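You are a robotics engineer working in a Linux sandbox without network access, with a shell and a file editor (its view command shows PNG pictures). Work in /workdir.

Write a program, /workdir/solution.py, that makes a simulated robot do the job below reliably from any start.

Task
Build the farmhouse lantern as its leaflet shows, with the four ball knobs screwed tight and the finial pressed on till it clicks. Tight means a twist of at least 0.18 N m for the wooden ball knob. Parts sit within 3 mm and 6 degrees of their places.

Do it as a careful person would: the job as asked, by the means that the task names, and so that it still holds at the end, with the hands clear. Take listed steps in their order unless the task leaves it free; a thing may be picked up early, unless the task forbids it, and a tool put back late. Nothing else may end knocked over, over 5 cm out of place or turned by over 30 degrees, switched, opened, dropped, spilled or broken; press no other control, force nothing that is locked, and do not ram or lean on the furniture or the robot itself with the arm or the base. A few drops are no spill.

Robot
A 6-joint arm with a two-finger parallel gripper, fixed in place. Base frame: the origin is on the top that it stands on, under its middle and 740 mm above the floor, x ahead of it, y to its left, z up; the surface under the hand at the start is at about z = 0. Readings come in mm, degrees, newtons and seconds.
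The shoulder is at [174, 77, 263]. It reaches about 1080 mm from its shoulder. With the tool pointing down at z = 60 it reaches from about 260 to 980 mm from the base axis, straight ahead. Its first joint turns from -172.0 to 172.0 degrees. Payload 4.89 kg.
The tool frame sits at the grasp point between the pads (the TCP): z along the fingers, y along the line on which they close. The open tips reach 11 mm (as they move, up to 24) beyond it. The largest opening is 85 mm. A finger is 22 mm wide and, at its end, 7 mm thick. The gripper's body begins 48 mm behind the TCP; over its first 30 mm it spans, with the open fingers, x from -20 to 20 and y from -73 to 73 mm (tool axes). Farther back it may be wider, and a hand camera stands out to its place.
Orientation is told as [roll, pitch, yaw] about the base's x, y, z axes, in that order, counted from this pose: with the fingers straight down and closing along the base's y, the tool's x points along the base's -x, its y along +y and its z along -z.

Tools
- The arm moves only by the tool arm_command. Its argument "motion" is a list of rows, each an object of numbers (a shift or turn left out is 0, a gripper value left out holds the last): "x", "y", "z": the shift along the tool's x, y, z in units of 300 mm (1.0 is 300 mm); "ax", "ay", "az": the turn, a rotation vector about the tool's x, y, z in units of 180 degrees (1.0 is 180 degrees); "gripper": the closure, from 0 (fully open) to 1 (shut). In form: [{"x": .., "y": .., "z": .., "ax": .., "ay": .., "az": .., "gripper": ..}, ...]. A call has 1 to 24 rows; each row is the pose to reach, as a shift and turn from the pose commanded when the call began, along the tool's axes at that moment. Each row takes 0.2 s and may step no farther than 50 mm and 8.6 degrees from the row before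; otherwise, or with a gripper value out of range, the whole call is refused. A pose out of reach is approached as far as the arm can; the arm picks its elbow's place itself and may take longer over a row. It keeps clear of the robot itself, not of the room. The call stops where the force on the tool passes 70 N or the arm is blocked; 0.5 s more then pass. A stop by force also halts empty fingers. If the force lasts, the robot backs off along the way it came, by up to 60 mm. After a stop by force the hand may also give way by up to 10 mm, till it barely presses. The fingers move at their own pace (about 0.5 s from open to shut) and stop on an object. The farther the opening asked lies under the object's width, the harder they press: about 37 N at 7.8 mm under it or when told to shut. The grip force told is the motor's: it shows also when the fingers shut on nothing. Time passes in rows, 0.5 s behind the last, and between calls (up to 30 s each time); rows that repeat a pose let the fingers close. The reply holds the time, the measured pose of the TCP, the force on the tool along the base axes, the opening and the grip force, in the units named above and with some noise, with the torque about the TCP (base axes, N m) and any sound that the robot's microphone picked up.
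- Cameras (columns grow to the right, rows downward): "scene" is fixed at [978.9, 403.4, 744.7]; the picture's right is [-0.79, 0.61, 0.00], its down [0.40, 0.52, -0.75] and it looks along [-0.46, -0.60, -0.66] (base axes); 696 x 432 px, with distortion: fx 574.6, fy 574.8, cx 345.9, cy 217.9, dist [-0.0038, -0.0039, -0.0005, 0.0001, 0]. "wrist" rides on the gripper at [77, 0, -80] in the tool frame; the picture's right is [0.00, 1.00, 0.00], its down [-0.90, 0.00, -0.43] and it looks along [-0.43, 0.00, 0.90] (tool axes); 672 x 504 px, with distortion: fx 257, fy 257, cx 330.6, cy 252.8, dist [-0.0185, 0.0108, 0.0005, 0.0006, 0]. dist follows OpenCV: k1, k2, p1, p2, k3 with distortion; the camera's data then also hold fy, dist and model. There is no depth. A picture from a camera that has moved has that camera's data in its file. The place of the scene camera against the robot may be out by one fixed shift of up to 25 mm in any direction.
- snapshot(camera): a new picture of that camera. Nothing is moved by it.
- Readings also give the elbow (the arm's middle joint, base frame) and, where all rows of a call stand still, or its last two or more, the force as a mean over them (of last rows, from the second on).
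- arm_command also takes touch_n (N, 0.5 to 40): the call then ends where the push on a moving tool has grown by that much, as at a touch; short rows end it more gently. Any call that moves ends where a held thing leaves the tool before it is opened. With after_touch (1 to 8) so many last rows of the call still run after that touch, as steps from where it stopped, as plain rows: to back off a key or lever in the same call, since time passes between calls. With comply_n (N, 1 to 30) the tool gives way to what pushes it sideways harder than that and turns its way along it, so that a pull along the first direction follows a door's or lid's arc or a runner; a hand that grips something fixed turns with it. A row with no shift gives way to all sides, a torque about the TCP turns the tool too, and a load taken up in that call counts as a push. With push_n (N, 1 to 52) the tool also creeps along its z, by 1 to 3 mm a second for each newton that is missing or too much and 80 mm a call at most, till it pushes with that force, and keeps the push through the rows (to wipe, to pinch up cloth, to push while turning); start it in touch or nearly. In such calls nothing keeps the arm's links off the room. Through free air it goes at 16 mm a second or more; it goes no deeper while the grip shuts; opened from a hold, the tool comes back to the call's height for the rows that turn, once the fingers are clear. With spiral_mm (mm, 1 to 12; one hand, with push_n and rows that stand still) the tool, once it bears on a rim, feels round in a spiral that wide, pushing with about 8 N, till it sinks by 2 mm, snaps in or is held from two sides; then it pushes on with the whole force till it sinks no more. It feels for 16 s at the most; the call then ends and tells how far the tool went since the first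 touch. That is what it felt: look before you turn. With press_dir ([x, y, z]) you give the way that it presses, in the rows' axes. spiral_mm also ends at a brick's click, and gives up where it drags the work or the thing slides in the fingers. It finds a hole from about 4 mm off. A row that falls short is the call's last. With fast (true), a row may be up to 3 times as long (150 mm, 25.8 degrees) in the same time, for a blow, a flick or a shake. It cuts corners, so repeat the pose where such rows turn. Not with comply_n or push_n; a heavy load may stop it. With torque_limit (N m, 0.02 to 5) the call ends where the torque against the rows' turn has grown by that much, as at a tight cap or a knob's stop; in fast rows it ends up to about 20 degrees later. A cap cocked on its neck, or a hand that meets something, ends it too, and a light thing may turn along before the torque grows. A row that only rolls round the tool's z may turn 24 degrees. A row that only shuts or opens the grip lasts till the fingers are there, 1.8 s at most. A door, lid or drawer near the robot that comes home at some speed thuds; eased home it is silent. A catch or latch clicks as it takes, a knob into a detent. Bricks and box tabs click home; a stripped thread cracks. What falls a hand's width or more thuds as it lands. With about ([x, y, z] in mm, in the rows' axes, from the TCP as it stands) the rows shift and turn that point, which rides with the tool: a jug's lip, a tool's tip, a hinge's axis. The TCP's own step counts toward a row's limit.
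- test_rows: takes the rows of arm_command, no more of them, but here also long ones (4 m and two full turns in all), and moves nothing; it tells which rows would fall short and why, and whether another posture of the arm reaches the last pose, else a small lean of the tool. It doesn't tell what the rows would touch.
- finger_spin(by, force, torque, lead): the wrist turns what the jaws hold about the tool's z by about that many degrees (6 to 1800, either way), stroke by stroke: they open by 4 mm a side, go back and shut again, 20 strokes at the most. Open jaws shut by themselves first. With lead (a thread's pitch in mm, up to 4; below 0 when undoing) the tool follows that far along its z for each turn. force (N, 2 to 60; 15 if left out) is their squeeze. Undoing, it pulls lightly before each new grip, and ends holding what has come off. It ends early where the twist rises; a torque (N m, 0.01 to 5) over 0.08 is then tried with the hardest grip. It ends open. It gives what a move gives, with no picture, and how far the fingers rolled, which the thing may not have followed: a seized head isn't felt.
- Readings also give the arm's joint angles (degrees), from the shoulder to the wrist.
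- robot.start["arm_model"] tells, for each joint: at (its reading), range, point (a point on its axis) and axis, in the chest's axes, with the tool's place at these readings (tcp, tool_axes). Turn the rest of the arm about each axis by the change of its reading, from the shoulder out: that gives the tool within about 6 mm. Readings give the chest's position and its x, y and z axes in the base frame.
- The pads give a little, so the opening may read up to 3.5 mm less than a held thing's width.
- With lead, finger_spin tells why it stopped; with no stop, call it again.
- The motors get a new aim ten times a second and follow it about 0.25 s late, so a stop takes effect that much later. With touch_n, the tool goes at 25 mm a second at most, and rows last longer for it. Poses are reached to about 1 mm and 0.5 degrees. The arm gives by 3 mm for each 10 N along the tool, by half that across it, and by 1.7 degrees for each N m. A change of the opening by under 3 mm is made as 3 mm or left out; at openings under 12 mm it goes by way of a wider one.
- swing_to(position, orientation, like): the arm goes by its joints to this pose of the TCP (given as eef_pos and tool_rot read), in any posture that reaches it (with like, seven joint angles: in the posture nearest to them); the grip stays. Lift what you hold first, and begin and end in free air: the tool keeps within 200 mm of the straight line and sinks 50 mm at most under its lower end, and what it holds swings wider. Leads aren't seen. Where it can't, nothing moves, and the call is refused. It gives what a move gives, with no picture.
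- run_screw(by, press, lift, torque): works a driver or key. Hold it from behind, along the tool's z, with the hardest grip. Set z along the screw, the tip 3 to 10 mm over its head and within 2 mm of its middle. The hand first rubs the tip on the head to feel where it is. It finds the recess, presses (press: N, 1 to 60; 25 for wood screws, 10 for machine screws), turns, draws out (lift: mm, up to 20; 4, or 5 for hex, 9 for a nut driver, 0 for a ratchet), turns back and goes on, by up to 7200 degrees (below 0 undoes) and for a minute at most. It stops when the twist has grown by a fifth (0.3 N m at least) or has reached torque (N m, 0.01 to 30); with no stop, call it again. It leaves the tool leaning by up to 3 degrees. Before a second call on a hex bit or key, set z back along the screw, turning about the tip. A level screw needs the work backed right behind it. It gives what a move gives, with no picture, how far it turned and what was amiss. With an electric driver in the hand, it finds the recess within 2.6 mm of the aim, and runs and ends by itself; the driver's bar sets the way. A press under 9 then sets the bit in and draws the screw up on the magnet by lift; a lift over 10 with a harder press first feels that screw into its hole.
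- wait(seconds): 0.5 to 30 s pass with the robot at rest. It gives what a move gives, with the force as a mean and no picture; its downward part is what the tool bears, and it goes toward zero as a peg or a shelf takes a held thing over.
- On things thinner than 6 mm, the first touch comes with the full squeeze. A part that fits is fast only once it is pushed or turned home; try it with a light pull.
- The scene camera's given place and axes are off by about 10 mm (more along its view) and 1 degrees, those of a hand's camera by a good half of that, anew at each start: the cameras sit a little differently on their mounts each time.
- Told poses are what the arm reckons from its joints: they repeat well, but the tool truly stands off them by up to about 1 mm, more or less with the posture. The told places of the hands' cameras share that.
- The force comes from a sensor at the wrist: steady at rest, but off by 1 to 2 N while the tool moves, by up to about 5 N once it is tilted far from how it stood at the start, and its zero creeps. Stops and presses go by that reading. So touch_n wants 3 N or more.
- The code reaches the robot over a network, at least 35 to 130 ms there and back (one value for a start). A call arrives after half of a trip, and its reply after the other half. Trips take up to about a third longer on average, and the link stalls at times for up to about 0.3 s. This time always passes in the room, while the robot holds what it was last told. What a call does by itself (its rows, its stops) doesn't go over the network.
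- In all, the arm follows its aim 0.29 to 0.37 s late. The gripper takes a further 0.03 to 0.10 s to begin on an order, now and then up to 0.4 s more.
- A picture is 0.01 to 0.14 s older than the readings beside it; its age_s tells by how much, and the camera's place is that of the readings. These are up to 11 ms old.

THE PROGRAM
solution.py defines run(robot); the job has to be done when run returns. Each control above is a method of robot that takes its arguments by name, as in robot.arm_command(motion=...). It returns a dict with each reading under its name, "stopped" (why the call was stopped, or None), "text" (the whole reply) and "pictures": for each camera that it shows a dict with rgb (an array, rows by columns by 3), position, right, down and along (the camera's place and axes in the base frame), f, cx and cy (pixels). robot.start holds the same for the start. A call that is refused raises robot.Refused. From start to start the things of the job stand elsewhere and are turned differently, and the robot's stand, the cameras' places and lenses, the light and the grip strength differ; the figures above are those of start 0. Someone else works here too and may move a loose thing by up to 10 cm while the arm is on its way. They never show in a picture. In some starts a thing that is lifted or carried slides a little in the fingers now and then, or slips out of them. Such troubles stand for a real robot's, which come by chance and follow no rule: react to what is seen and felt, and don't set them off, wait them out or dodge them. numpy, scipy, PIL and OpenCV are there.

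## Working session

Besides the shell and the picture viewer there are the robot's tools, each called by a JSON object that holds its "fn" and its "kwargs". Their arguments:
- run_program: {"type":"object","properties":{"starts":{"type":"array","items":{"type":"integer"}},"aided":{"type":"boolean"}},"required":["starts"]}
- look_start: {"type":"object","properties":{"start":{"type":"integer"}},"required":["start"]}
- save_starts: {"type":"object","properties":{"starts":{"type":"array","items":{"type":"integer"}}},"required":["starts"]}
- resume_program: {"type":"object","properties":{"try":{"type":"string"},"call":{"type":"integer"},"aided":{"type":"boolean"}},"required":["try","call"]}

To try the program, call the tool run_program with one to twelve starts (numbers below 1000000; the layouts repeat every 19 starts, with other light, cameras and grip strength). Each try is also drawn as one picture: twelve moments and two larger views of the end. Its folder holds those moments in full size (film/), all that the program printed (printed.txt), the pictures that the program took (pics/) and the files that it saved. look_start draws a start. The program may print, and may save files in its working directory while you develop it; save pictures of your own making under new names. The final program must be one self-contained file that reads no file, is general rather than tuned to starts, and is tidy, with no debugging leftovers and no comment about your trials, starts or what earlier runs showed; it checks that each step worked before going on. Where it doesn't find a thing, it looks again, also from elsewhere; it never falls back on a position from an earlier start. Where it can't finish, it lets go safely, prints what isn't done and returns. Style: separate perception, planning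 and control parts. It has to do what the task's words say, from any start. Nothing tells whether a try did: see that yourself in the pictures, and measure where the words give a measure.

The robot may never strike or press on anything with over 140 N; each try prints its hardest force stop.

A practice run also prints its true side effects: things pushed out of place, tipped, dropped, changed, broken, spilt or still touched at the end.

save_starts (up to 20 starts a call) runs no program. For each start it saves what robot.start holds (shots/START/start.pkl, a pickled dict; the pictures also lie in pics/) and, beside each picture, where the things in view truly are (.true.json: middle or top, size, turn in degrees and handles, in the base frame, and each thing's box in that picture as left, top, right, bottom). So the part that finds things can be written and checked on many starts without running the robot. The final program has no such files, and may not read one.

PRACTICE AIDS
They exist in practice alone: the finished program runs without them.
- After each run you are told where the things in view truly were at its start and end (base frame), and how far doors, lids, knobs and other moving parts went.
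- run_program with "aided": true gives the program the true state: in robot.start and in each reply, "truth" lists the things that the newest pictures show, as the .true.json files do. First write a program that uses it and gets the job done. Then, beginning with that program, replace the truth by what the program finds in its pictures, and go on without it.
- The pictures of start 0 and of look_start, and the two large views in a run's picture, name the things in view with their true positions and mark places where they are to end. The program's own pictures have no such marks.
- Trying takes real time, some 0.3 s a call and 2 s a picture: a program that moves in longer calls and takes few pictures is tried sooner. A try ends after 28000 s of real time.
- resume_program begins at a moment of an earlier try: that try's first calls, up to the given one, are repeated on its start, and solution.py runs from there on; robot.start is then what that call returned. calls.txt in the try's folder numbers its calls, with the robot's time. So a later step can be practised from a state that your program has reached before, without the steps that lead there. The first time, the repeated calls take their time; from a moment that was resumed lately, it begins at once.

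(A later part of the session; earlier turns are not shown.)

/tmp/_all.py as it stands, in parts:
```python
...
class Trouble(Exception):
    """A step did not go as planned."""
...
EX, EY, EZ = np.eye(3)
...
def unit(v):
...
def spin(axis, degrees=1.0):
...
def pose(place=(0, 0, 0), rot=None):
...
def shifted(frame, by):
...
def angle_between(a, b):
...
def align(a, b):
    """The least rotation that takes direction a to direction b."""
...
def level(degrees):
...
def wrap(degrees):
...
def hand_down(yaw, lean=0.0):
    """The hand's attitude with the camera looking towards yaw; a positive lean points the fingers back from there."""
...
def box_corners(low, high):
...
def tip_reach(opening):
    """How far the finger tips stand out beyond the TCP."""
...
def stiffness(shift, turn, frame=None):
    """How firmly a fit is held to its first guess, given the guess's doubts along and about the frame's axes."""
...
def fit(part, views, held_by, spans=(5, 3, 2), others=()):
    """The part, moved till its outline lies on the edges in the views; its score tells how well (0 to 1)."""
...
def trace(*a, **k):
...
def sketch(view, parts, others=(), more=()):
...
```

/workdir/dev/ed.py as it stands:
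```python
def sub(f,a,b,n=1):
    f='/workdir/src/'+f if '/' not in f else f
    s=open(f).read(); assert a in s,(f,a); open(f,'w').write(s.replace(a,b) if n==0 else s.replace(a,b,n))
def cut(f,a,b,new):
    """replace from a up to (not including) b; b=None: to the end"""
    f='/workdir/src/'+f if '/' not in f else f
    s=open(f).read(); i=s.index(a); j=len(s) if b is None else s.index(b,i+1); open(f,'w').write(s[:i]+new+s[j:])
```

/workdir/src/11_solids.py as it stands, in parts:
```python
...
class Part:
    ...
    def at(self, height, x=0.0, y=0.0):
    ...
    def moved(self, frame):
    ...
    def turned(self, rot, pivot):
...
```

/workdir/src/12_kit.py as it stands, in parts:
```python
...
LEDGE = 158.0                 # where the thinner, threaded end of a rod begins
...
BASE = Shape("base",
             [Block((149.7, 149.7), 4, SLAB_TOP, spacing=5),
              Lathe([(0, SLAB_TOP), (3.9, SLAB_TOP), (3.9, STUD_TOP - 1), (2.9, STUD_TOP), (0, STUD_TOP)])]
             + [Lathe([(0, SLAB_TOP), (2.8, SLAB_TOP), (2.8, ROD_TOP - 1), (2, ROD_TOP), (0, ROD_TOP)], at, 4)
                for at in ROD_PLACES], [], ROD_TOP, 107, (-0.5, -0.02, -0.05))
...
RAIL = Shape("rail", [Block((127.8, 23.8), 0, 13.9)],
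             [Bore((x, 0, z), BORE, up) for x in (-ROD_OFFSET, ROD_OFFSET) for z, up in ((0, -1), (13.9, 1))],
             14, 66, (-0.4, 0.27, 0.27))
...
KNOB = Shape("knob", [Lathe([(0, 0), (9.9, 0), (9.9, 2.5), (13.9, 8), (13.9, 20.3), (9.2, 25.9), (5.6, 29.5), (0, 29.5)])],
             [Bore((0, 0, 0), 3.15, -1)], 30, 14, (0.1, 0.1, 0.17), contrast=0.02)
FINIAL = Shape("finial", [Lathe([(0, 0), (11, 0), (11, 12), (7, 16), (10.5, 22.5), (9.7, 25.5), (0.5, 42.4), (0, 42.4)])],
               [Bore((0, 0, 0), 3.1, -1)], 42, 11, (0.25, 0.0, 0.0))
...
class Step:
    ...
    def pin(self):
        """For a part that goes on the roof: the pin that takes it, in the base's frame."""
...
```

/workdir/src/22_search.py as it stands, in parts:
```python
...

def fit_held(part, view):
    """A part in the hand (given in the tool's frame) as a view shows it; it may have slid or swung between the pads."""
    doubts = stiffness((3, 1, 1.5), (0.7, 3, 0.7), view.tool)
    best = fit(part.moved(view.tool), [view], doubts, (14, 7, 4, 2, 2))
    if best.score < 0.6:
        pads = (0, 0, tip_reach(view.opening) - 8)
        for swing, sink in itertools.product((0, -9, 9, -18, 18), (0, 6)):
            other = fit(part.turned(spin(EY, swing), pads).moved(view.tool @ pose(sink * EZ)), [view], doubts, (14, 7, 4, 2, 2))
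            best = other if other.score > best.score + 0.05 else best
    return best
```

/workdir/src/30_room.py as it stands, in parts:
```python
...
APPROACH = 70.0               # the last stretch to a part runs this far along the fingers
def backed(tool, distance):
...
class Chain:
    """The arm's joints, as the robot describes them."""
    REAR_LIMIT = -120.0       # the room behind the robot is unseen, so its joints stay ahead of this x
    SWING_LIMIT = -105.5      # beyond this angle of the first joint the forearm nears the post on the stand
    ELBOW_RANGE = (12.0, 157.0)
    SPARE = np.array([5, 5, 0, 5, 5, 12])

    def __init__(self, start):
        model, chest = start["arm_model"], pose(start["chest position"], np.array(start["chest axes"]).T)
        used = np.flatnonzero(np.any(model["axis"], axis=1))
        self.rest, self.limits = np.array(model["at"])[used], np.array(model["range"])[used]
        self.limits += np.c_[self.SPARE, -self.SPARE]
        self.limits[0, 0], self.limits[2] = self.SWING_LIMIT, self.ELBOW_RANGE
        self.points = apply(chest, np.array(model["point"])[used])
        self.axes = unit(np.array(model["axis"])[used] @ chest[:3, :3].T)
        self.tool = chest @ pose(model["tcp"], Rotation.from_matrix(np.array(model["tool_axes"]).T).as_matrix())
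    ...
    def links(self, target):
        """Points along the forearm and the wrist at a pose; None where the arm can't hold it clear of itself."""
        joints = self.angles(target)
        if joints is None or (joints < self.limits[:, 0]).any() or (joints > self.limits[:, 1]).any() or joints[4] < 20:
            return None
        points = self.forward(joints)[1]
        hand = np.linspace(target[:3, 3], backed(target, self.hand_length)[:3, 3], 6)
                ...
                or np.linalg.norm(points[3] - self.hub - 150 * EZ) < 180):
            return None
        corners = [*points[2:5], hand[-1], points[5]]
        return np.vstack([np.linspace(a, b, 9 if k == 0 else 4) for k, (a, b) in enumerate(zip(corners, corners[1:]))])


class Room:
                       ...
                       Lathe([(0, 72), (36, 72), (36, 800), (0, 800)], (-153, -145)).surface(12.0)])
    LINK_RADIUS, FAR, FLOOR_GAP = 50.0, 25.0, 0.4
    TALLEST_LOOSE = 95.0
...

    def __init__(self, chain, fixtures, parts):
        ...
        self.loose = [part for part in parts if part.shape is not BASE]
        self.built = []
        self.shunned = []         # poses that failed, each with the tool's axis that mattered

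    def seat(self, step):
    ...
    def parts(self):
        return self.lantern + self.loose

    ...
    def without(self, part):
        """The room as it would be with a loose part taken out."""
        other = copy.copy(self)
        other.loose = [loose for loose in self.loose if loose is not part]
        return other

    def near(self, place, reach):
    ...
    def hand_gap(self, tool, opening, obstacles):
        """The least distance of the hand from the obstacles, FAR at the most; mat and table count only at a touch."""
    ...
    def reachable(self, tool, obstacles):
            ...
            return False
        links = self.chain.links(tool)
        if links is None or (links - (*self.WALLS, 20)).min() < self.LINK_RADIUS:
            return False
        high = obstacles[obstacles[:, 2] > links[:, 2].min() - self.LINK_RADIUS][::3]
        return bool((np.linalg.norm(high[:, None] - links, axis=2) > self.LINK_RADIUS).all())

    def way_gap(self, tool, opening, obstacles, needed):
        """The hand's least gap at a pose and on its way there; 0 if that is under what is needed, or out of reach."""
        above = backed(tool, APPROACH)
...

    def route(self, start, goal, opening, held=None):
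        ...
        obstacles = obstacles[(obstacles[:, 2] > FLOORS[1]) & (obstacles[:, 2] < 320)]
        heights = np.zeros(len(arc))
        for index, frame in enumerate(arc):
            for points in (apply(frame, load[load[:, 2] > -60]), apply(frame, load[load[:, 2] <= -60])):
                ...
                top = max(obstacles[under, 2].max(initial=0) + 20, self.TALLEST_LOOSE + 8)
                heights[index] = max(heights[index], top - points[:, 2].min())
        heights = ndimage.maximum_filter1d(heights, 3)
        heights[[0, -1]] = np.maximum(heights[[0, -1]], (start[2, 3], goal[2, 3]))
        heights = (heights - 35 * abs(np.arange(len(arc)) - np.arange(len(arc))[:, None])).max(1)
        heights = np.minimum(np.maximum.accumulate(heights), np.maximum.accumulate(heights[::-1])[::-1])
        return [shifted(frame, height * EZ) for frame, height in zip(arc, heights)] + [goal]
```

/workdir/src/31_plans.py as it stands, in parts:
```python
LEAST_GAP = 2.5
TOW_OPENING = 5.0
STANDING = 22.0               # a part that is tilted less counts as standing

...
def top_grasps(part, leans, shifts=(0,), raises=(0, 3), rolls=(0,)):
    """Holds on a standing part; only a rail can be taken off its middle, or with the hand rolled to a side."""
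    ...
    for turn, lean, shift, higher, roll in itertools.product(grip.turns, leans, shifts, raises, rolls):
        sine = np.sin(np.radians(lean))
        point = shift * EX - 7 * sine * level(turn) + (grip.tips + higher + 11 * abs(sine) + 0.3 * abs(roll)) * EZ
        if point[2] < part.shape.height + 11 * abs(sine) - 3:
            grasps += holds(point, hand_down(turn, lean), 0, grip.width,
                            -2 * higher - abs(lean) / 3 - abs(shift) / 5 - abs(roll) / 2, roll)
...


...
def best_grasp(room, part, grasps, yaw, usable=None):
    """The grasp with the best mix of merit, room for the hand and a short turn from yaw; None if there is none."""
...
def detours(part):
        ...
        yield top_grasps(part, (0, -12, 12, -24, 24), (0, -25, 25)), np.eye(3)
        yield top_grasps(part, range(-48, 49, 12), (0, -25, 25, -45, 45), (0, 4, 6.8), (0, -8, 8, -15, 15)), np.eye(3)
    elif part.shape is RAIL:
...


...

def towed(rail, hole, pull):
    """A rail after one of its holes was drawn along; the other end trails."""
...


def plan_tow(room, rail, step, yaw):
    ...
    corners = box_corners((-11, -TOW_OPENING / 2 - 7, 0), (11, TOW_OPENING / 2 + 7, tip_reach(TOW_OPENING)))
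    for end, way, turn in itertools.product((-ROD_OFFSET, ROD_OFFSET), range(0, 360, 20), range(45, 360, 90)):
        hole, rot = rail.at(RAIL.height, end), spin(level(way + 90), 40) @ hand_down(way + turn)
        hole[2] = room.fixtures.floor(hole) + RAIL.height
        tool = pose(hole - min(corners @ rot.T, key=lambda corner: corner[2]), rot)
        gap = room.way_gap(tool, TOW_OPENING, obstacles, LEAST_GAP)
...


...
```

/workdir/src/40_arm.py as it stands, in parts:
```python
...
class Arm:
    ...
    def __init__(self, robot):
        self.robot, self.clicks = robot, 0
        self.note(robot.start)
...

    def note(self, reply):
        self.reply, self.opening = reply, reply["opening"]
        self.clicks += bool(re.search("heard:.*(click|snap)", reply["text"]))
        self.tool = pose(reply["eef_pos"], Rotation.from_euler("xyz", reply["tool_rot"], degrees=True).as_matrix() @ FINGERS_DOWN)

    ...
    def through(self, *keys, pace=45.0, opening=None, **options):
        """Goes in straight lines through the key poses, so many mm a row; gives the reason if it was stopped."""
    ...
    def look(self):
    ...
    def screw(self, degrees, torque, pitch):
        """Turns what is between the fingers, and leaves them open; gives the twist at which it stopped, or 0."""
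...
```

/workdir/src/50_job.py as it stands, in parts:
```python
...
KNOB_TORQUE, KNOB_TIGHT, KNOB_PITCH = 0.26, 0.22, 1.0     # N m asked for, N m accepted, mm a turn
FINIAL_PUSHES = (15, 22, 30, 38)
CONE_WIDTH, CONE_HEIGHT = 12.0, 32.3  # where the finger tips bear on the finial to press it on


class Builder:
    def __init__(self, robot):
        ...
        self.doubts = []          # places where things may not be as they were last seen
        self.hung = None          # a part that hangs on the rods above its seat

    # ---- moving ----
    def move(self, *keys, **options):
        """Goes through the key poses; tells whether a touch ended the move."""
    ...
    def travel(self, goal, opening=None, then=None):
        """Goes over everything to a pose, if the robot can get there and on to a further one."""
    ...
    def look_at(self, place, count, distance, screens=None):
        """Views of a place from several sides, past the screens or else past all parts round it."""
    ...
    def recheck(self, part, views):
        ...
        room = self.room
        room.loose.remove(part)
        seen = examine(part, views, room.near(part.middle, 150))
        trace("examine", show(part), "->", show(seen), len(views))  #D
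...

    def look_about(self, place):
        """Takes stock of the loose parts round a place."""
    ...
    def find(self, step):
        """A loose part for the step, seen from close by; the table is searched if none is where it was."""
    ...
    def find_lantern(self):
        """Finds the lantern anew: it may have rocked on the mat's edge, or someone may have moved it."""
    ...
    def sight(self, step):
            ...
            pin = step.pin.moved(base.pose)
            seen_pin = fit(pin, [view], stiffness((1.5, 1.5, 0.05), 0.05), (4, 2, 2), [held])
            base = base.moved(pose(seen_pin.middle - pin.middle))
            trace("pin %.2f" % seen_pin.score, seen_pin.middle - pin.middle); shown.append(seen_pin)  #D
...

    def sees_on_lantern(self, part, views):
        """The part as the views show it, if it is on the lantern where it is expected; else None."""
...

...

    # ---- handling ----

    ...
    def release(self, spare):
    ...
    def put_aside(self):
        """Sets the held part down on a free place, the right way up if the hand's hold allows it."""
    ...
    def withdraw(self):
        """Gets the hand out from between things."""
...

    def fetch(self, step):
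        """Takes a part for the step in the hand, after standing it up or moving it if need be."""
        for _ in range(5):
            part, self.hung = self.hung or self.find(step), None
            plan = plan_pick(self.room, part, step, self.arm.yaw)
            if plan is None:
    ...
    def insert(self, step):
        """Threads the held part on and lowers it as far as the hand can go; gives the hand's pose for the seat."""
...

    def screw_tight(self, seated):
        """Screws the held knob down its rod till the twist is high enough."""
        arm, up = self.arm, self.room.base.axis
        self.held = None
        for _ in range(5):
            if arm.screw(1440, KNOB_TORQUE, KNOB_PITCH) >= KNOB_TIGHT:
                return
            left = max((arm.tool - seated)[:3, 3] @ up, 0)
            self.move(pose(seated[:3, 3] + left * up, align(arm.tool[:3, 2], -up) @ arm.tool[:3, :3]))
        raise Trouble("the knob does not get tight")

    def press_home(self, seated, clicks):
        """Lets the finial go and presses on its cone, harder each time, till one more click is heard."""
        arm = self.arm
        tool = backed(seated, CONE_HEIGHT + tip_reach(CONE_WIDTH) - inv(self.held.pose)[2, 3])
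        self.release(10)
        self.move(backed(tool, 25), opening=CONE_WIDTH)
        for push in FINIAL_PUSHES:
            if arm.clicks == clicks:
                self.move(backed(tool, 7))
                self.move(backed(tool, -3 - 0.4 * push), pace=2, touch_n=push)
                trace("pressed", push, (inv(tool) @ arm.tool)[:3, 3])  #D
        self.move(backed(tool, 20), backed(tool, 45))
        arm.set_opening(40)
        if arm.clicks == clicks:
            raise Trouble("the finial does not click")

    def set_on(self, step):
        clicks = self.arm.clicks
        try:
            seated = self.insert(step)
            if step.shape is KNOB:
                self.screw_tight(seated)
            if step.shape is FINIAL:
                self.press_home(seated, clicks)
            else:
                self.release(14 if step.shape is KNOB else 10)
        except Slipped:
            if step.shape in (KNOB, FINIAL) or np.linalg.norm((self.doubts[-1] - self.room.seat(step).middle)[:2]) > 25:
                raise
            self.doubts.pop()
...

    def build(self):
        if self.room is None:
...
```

```bash
cd /workdir && python - <<'E'
exec(open('dev/ed.py').read())
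cut('22_search.py','def fit_held(part, view):',None,'''def fit_held(part, view):
    """A part in the hand (given in the tool's frame) as a view shows it; it may have slid or swung between the pads."""
    swings = (0,) if part.shape is KNOB else (0, -9, 9, -18, 18)      # a ball's outline does not show how it has swung
    doubts = stiffness((3, 1, 1.5), (0.7, 0.3 if part.shape is KNOB else 3, 0.7), view.tool)
    best = fit(part.moved(view.tool), [view], doubts, (14, 7, 4, 2, 2))
    if best.score < 0.6:
        pads = (0, 0, tip_reach(view.opening) - 8)
        for swing, sink in itertools.product(swings, (0, 6)):
            other = fit(part.turned(spin(EY, swing), pads).moved(view.tool @ pose(sink * EZ)), [view], doubts, (14, 7, 4, 2, 2))
            best = other if other.score > best.score + 0.05 else best
    return best


def find_pin(pin, view, others):
    """A pin on the roof, as a view shows it within a few mm of its place."""
    guesses = (pin.moved(pose((x, y, 0))) for x in (0, -2.5, 2.5) for y in (0, -2.5, 2.5))
    return max((fit(guess, [view], stiffness((1.5, 1.5, 0.05), 0.05), (4, 2, 2), others) for guess in guesses),
               key=lambda option: option.score)


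def find_threaded(seat, rises, views, others):
    """A part that is on its rods or its pin, at about one of these heights over its seat; None if it is not seen."""
    best = max((fit(seat.moved(pose(rise * seat.axis)), views, stiffness((1, 1, 4), 2, seat.pose), (8, 4, 2, 2), others)
                for rise in rises), key=lambda option: option.score)
    trace("placed %.2f" % best.score, (inv(seat.pose) @ best.pose)[:3, 3], angle_between(best.axis, seat.axis))  #D
    if views: sketch(views[-1], [best], others, views[:-1])  #D
    return best if best.score > 0.42 and np.linalg.norm(np.cross(best.middle - seat.middle, seat.axis)) < 4 else None
''')

# ---- room ----
sub('30_room.py','''    SPARE = np.array([5, 5, 0, 5, 5, 12])
''','''    SPARE = np.array([5, 5, 0, 5, 5, 12])
    OVERHANG = 32.0           # the forearm reaches this far past the wrist's first joint
''')
sub('30_room.py','''        corners = [*points[2:5], hand[-1], points[5]]
        return np.vstack([np.linspace(a, b, 9 if k == 0 else 4) for k, (a, b) in enumerate(zip(corners, corners[1:]))])''',
'''        forearm = np.linspace(points[2], points[3] + self.OVERHANG * unit(points[3] - points[2]), 15)
        corners = [*points[3:5], hand[-1], points[5]]
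        return np.vstack([forearm] + [np.linspace(a, b, 5) for a, b in zip(corners, corners[1:])])''')
sub('30_room.py','LINK_RADIUS, FAR, FLOOR_GAP = 50.0, 25.0, 0.4','LINK_RADIUS, FAR, FLOOR_GAP = 53.0, 25.0, 0.4')
sub('30_room.py','''        self.built = []
''','''        self.built = []
        self.threaded = None      # a part that is on the lantern, while its step is not yet done
''')
sub('30_room.py','return self.lantern + self.loose','return self.lantern + self.loose + ([self.threaded] if self.threaded else [])')
sub('30_room.py','''        """The room as it would be with a loose part taken out."""
        other = copy.copy(self)
        other.loose = [loose for loose in self.loose if loose is not part]
''','''        """The room as it would be with a part taken out that is not yet built in."""
        other = copy.copy(self)
        other.loose = [loose for loose in self.loose if loose is not part]
        other.threaded = None if part is self.threaded else self.threaded
''')
cut('30_room.py','        links = self.chain.links(tool)\n        if links is None or (links','    def way_gap','''        links = self.chain.links(tool)
        return links is not None and (links - (*self.WALLS, 20)).min() > 50 and not self.grazes(links, obstacles)

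    def grazes(self, links, obstacles):
        high = obstacles[obstacles[:, 2] > links[:, 2].min() - self.LINK_RADIUS]
        return bool(len(high)) and cKDTree(links).query(high, distance_upper_bound=self.LINK_RADIUS)[0].min() < np.inf

''')
sub('30_room.py','''                heights[index] = max(heights[index], top - points[:, 2].min())
''','''                heights[index] = max(heights[index], top - points[:, 2].min())
            for _ in range(6):
                links = chain.links(shifted(frame, (heights[index] - 15) * EZ))
                if links is None or not self.grazes(links, lantern):
                    break
                heights[index] += 25
''')
sub('30_room.py','''        heights = np.zeros(len(arc))
''','''        lantern = np.vstack([part.surface for part in self.near(self.base.middle, 50)])
        heights = np.zeros(len(arc))
''')

# ---- plans ----
sub('31_plans.py','TOW_OPENING = 5.0\n','POKE_OPENING = 5.0            # of the fingers, when they push or draw with their tips\n')
sub('31_plans.py','TOW_OPENING','POKE_OPENING',0)
sub('50_job.py','TOW_OPENING','POKE_OPENING',0)
sub('31_plans.py','''        sine = np.sin(np.radians(lean))
        point = shift * EX - 7 * sine * level(turn) + (grip.tips + higher + 11 * abs(sine) + 0.3 * abs(roll)) * EZ
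        if point[2] < part.shape.height + 11 * abs(sine) - 3:
''','''        sine, aslant = np.sin(np.radians(lean)), 0.21 * abs(roll)
        point = shift * EX - 7 * sine * level(turn) + (grip.tips + higher + 11 * abs(sine) + aslant) * EZ
        if grip.tips + higher + 2 * aslant < part.shape.height - 4:
''')
sub('31_plans.py','(0, 4, 6.8), (0, -8, 8, -15, 15))','(0, 3, 6.8), (0, -8, 8, -15, 15))')
sub('31_plans.py','''def towed(rail, hole, pull):''','''def poke(point, rot):
    """The pose of the nearly shut hand, so turned, with the lowest corner of its fingers at a point."""
    corners = box_corners((-11, -POKE_OPENING / 2 - 7, 0), (11, POKE_OPENING / 2 + 7, tip_reach(POKE_OPENING)))
    return pose(point - min(corners @ rot.T, key=lambda corner: corner[2]), rot)


def plan_nudge(room, rail, seat, yaw):
    """For a rail that has jammed askew on its rods: poses that touch its higher end and push it home; or None."""
    obstacles, options = room.without(rail).obstacles(rail.middle), []
    end = 1 if rail.pose[:3, 0] @ seat.axis > 0 else -1
    for along, way, lean, turn in itertools.product((30, 58), range(0, 360, 30), (25, 40), range(0, 360, 45)):
        rot = spin(level(way + 90), lean) @ hand_down(turn)
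        first, last = (poke(part.at(RAIL.height, end * along), rot) for part in (rail, seat))
        gap = min(room.hand_gap(tool, POKE_OPENING, obstacles) for tool in (first, last))
        options.append((min(gap, 10) - lean / 20 - abs(wrap(turn - yaw)) / 90, first, last))
    for _, first, last in sorted(options, key=lambda option: -option[0])[:60]:
        if all(room.way_gap(tool, POKE_OPENING, obstacles, LEAST_GAP) for tool in (shifted(first, 8 * seat.axis), last)):
            return first, last
    return None


def towed(rail, hole, pull):''')
sub('31_plans.py','''    corners = box_corners((-11, -POKE_OPENING / 2 - 7, 0), (11, POKE_OPENING / 2 + 7, tip_reach(POKE_OPENING)))
    for end, way, turn in''','''    for end, way, turn in''')
sub('31_plans.py','tool = pose(hole - min(corners @ rot.T, key=lambda corner: corner[2]), rot)','tool = poke(hole, rot)')

# ---- arm ----
sub('40_arm.py','self.robot, self.clicks = robot, 0','self.robot, self.clicked = robot, False')
sub('40_arm.py','self.clicks += bool(','self.clicked |= bool(')

# ---- job ----
sub('50_job.py','''FINIAL_PUSHES = (15, 22, 30, 38)
CONE_WIDTH, CONE_HEIGHT = 12.0, 32.3  # where the finger tips bear on the finial to press it on
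''','''FINIAL_PUSHES = (20, 27, 34, 42)
CONE_HEIGHT = 38.7                    # where the tips of the nearly shut fingers bear on the finial
''')
sub('50_job.py','''        self.hung = None          # a part that hangs on the rods above its seat
''','''        self.fast = False         # whether the part of the present step is screwed tight or has clicked
''')
sub('50_job.py','''            seen_pin = fit(pin, [view], stiffness((1.5, 1.5, 0.05), 0.05), (4, 2, 2), [held])
''','''            seen_pin = find_pin(pin, view, [held])
''')
cut('50_job.py','    def sees_on_lantern(','    # ---- handling ----','''    def inspect(self, step):
        """Looks from several sides for the step's part on the lantern, at any height."""
        room, seat = self.room, self.room.seat(step)
        views = self.look_at(seat.middle, 3, 190)
        room.threaded = find_threaded(seat, np.arange(0, step.rise, 9), views, room.lantern)
        if not room.threaded:
            self.doubts.append(room.base.middle * (1, 1, 0))

    def is_done(self, step):
        part = self.room.threaded
        return bool(part and part.score and np.linalg.norm(part.middle - self.room.seat(step).middle) < 3.5
                    and (self.fast or step.shape not in (KNOB, FINIAL)))

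''')
sub('50_job.py','''        room.loose.remove(part)
        self.held, self.width''','''        self.room = room.without(part)
        self.held, self.width''')
sub('50_job.py','''    def fetch(self, step):
        """Takes a part for the step in the hand, after standing it up or moving it if need be."""
        for _ in range(5):
            part, self.hung = self.hung or self.find(step), None
''','''    def fetch(self, step):
        """Takes a part for the step in the hand, after standing it up or moving it if need be."""
        for _ in range(5):
            part = self.room.threaded or self.find(step)
''')
cut('50_job.py','    def screw_tight(self, seated):','    def build(self):','''    def screw_tight(self, seated):
        """Screws the knob between the fingers down its rod till the twist is high enough."""
        arm, up = self.arm, self.room.base.axis
        for _ in range(5):
            if arm.screw(1440, KNOB_TORQUE, KNOB_PITCH) >= KNOB_TIGHT:
                self.fast = True
                return self.release(14)
            if arm.opening < self.width / 2:
                break
            left = max((arm.tool - seated)[:3, 3] @ up, 0)
            self.move(pose(seated[:3, 3] + left * up, align(arm.tool[:3, 2], -up) @ arm.tool[:3, :3]))
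        raise Trouble("the knob does not get tight")

    def screw_on_further(self, step):
        """Goes back to a knob that is on its rod, and tightens it."""
        room, knob, seat = self.room, self.room.threaded, self.room.seat(step)
        rise = max((knob.middle - seat.middle) @ seat.axis, 0) * seat.axis
        grasp = best_grasp(room.without(knob), seat, top_grasps(seat, (0,)), self.arm.yaw)
        if not grasp:
            raise Trouble("the hand has no room to turn the knob")
        seated, self.width = grasp.tool(seat), grasp.width
        self.travel(backed(seated, APPROACH), grasp.opening, seated)
        self.move(shifted(seated, rise), pace=10, touch_n=5)
        self.screw_tight(seated)

    def press_home(self, step):
        """Presses on the cone of the finial, harder each time, till it clicks."""
        arm, seat = self.arm, self.room.seat(step)
        tool = pose(seat.at(CONE_HEIGHT + tip_reach(POKE_OPENING)), align(arm.tool[:3, 2], -seat.axis) @ arm.tool[:3, :3])
        self.travel(backed(tool, 40), POKE_OPENING, tool)
        self.move(backed(tool, 10))
        for push in FINIAL_PUSHES:
            if not arm.clicked:
                self.move(backed(tool, -1 - 0.7 * push), pace=2.5, touch_n=push)
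                trace("pressed", push, (inv(tool) @ arm.tool)[:3, 3])  #D
        arm.through(backed(tool, 10), pace=10, opening=30)
        self.move(backed(tool, 50))
        self.fast = arm.clicked

    def nudge(self, step):
        """Pushes down the higher end of a rail that has jammed on its rods."""
        seat = self.room.seat(step)
        plan = plan_nudge(self.room, self.room.threaded, seat, self.arm.yaw)
        if not plan:
            raise Trouble("the hand can't get at the jammed rail")
        first, last = plan
        trace("nudge", first[:3, 3], last[:3, 3], first[:3, 2])  #D
        above = shifted(first, 8 * seat.axis)
        self.travel(backed(above, APPROACH), POKE_OPENING, last)
        self.move(above, pace=20)
        self.move(shifted(last, -3 * seat.axis), pace=3, touch_n=10)
        self.move(above, backed(above, APPROACH), pace=20)

    def set_on(self, step):
        """Puts the held part on the lantern, and makes it fast if it is a knob or the finial."""
        self.fast = self.arm.clicked = False
        try:
            seated = self.insert(step)
        except Slipped:
            if np.linalg.norm((self.doubts[-1] - self.room.base.middle)[:2]) < BASE.radius:
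                self.room.threaded = self.room.seat(step)
            raise
        self.room.threaded, self.held = self.room.seat(step), None
        if step.shape is KNOB:
            return self.screw_tight(seated)
        self.release(10)
        if step.shape is FINIAL:
            self.press_home(step)

    def advance(self, step):
        """Does what the step still needs, and takes a look at the outcome."""
        part = self.room.threaded
        if part and step.shape is KNOB:
            self.screw_on_further(step)
        elif part and step.shape is FINIAL:
            self.press_home(step)
        elif part and step.shape is RAIL and (inv(self.room.base.pose) @ part.pose)[2, 3] < LEDGE - 6:
            self.nudge(step)
        else:
            self.fetch(step)
            self.set_on(step)
        seat = self.room.seat(step)
        self.room.threaded = find_threaded(seat, (0,), [self.arm.look()], self.room.lantern) or seat

    # ---- the whole job ----

    def recover(self, step):
        """Gets back to a known state after a trouble: the hand free and empty, and the table as it is now."""
        self.withdraw()
        self.find_lantern()
        if self.room.threaded:
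            self.inspect(step)
        while self.doubts and not self.room.threaded:
            self.look_about(self.doubts.pop())
        if self.held:
            self.put_aside()

    def do_step(self, step):
        for attempt in range(10):
            try:
                if attempt:
                    self.recover(step)
                if not self.is_done(step):
                    self.advance(step)
                if not self.is_done(step):
                    raise Trouble(f"the {step.shape.name} is not firmly on its seat")
                self.room.built.append(step)
                self.room.threaded, self.doubts = None, []
                return
            except Trouble as trouble:
                trace("TROUBLE", trouble)  #D
                last = trouble
        raise last

''')
E
grep -n "room.loose\|room = self.room\|room," src/50_job.py | head -60
```

```text
82:        for tool in look_poses(self.room, place, self.arm.yaw, distance, views, screens):
92:        room = self.room
93:        room.loose.remove(part)
99:        room.loose.append(seen)
104:        room, views = self.room, self.look_at(place, 4, 210)
105:        for part in list(room.loose):
110:        room.loose += [part for part in found if credible(part)]
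116:            part = easiest(self.room, step, self.arm.yaw)
130:        room = self.room
140:        room, view = self.room, self.arm.look()
162:        room, seat = self.room, self.room.seat(step)
176:        arm, room, name = self.arm, self.room, part.shape.name
223:        self.room.loose.append(tidied(Part(down.shape, down.pose, 1.0)))
230:            down = clears_floor(shape, rot, grasp) and landing(self.room, part, grasp, rot, arm.yaw)
238:        plan = part.shape is RAIL and part.tilt < STANDING and plan_tow(room, part, step, arm.yaw)
265:            plan = plan_pick(self.room, part, step, self.arm.yaw)
300:        room = self.room
301:        turn = seating(room, step, self.held, self.arm.yaw)
304:        tool, up = seated_hand(room, step, self.held, turn), room.base.axis
306:                    then=shifted(tool, release_height(room, step, tool)[0] * up))
310:            self.move(shifted(seated_hand(room, step, self.held, turn), step.rise * up) @ pose(step.view_from), pace=30)
312:            aim, up = seated_hand(room, step, self.held, turn) @ pose((*probe, 0)), room.base.axis
313:            short, gap = release_height(room, step, aim)
337:        room, knob, seat = self.room, self.room.threaded, self.room.seat(step)
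364:        plan = plan_nudge(self.room, self.room.threaded, seat, self.arm.yaw)
```

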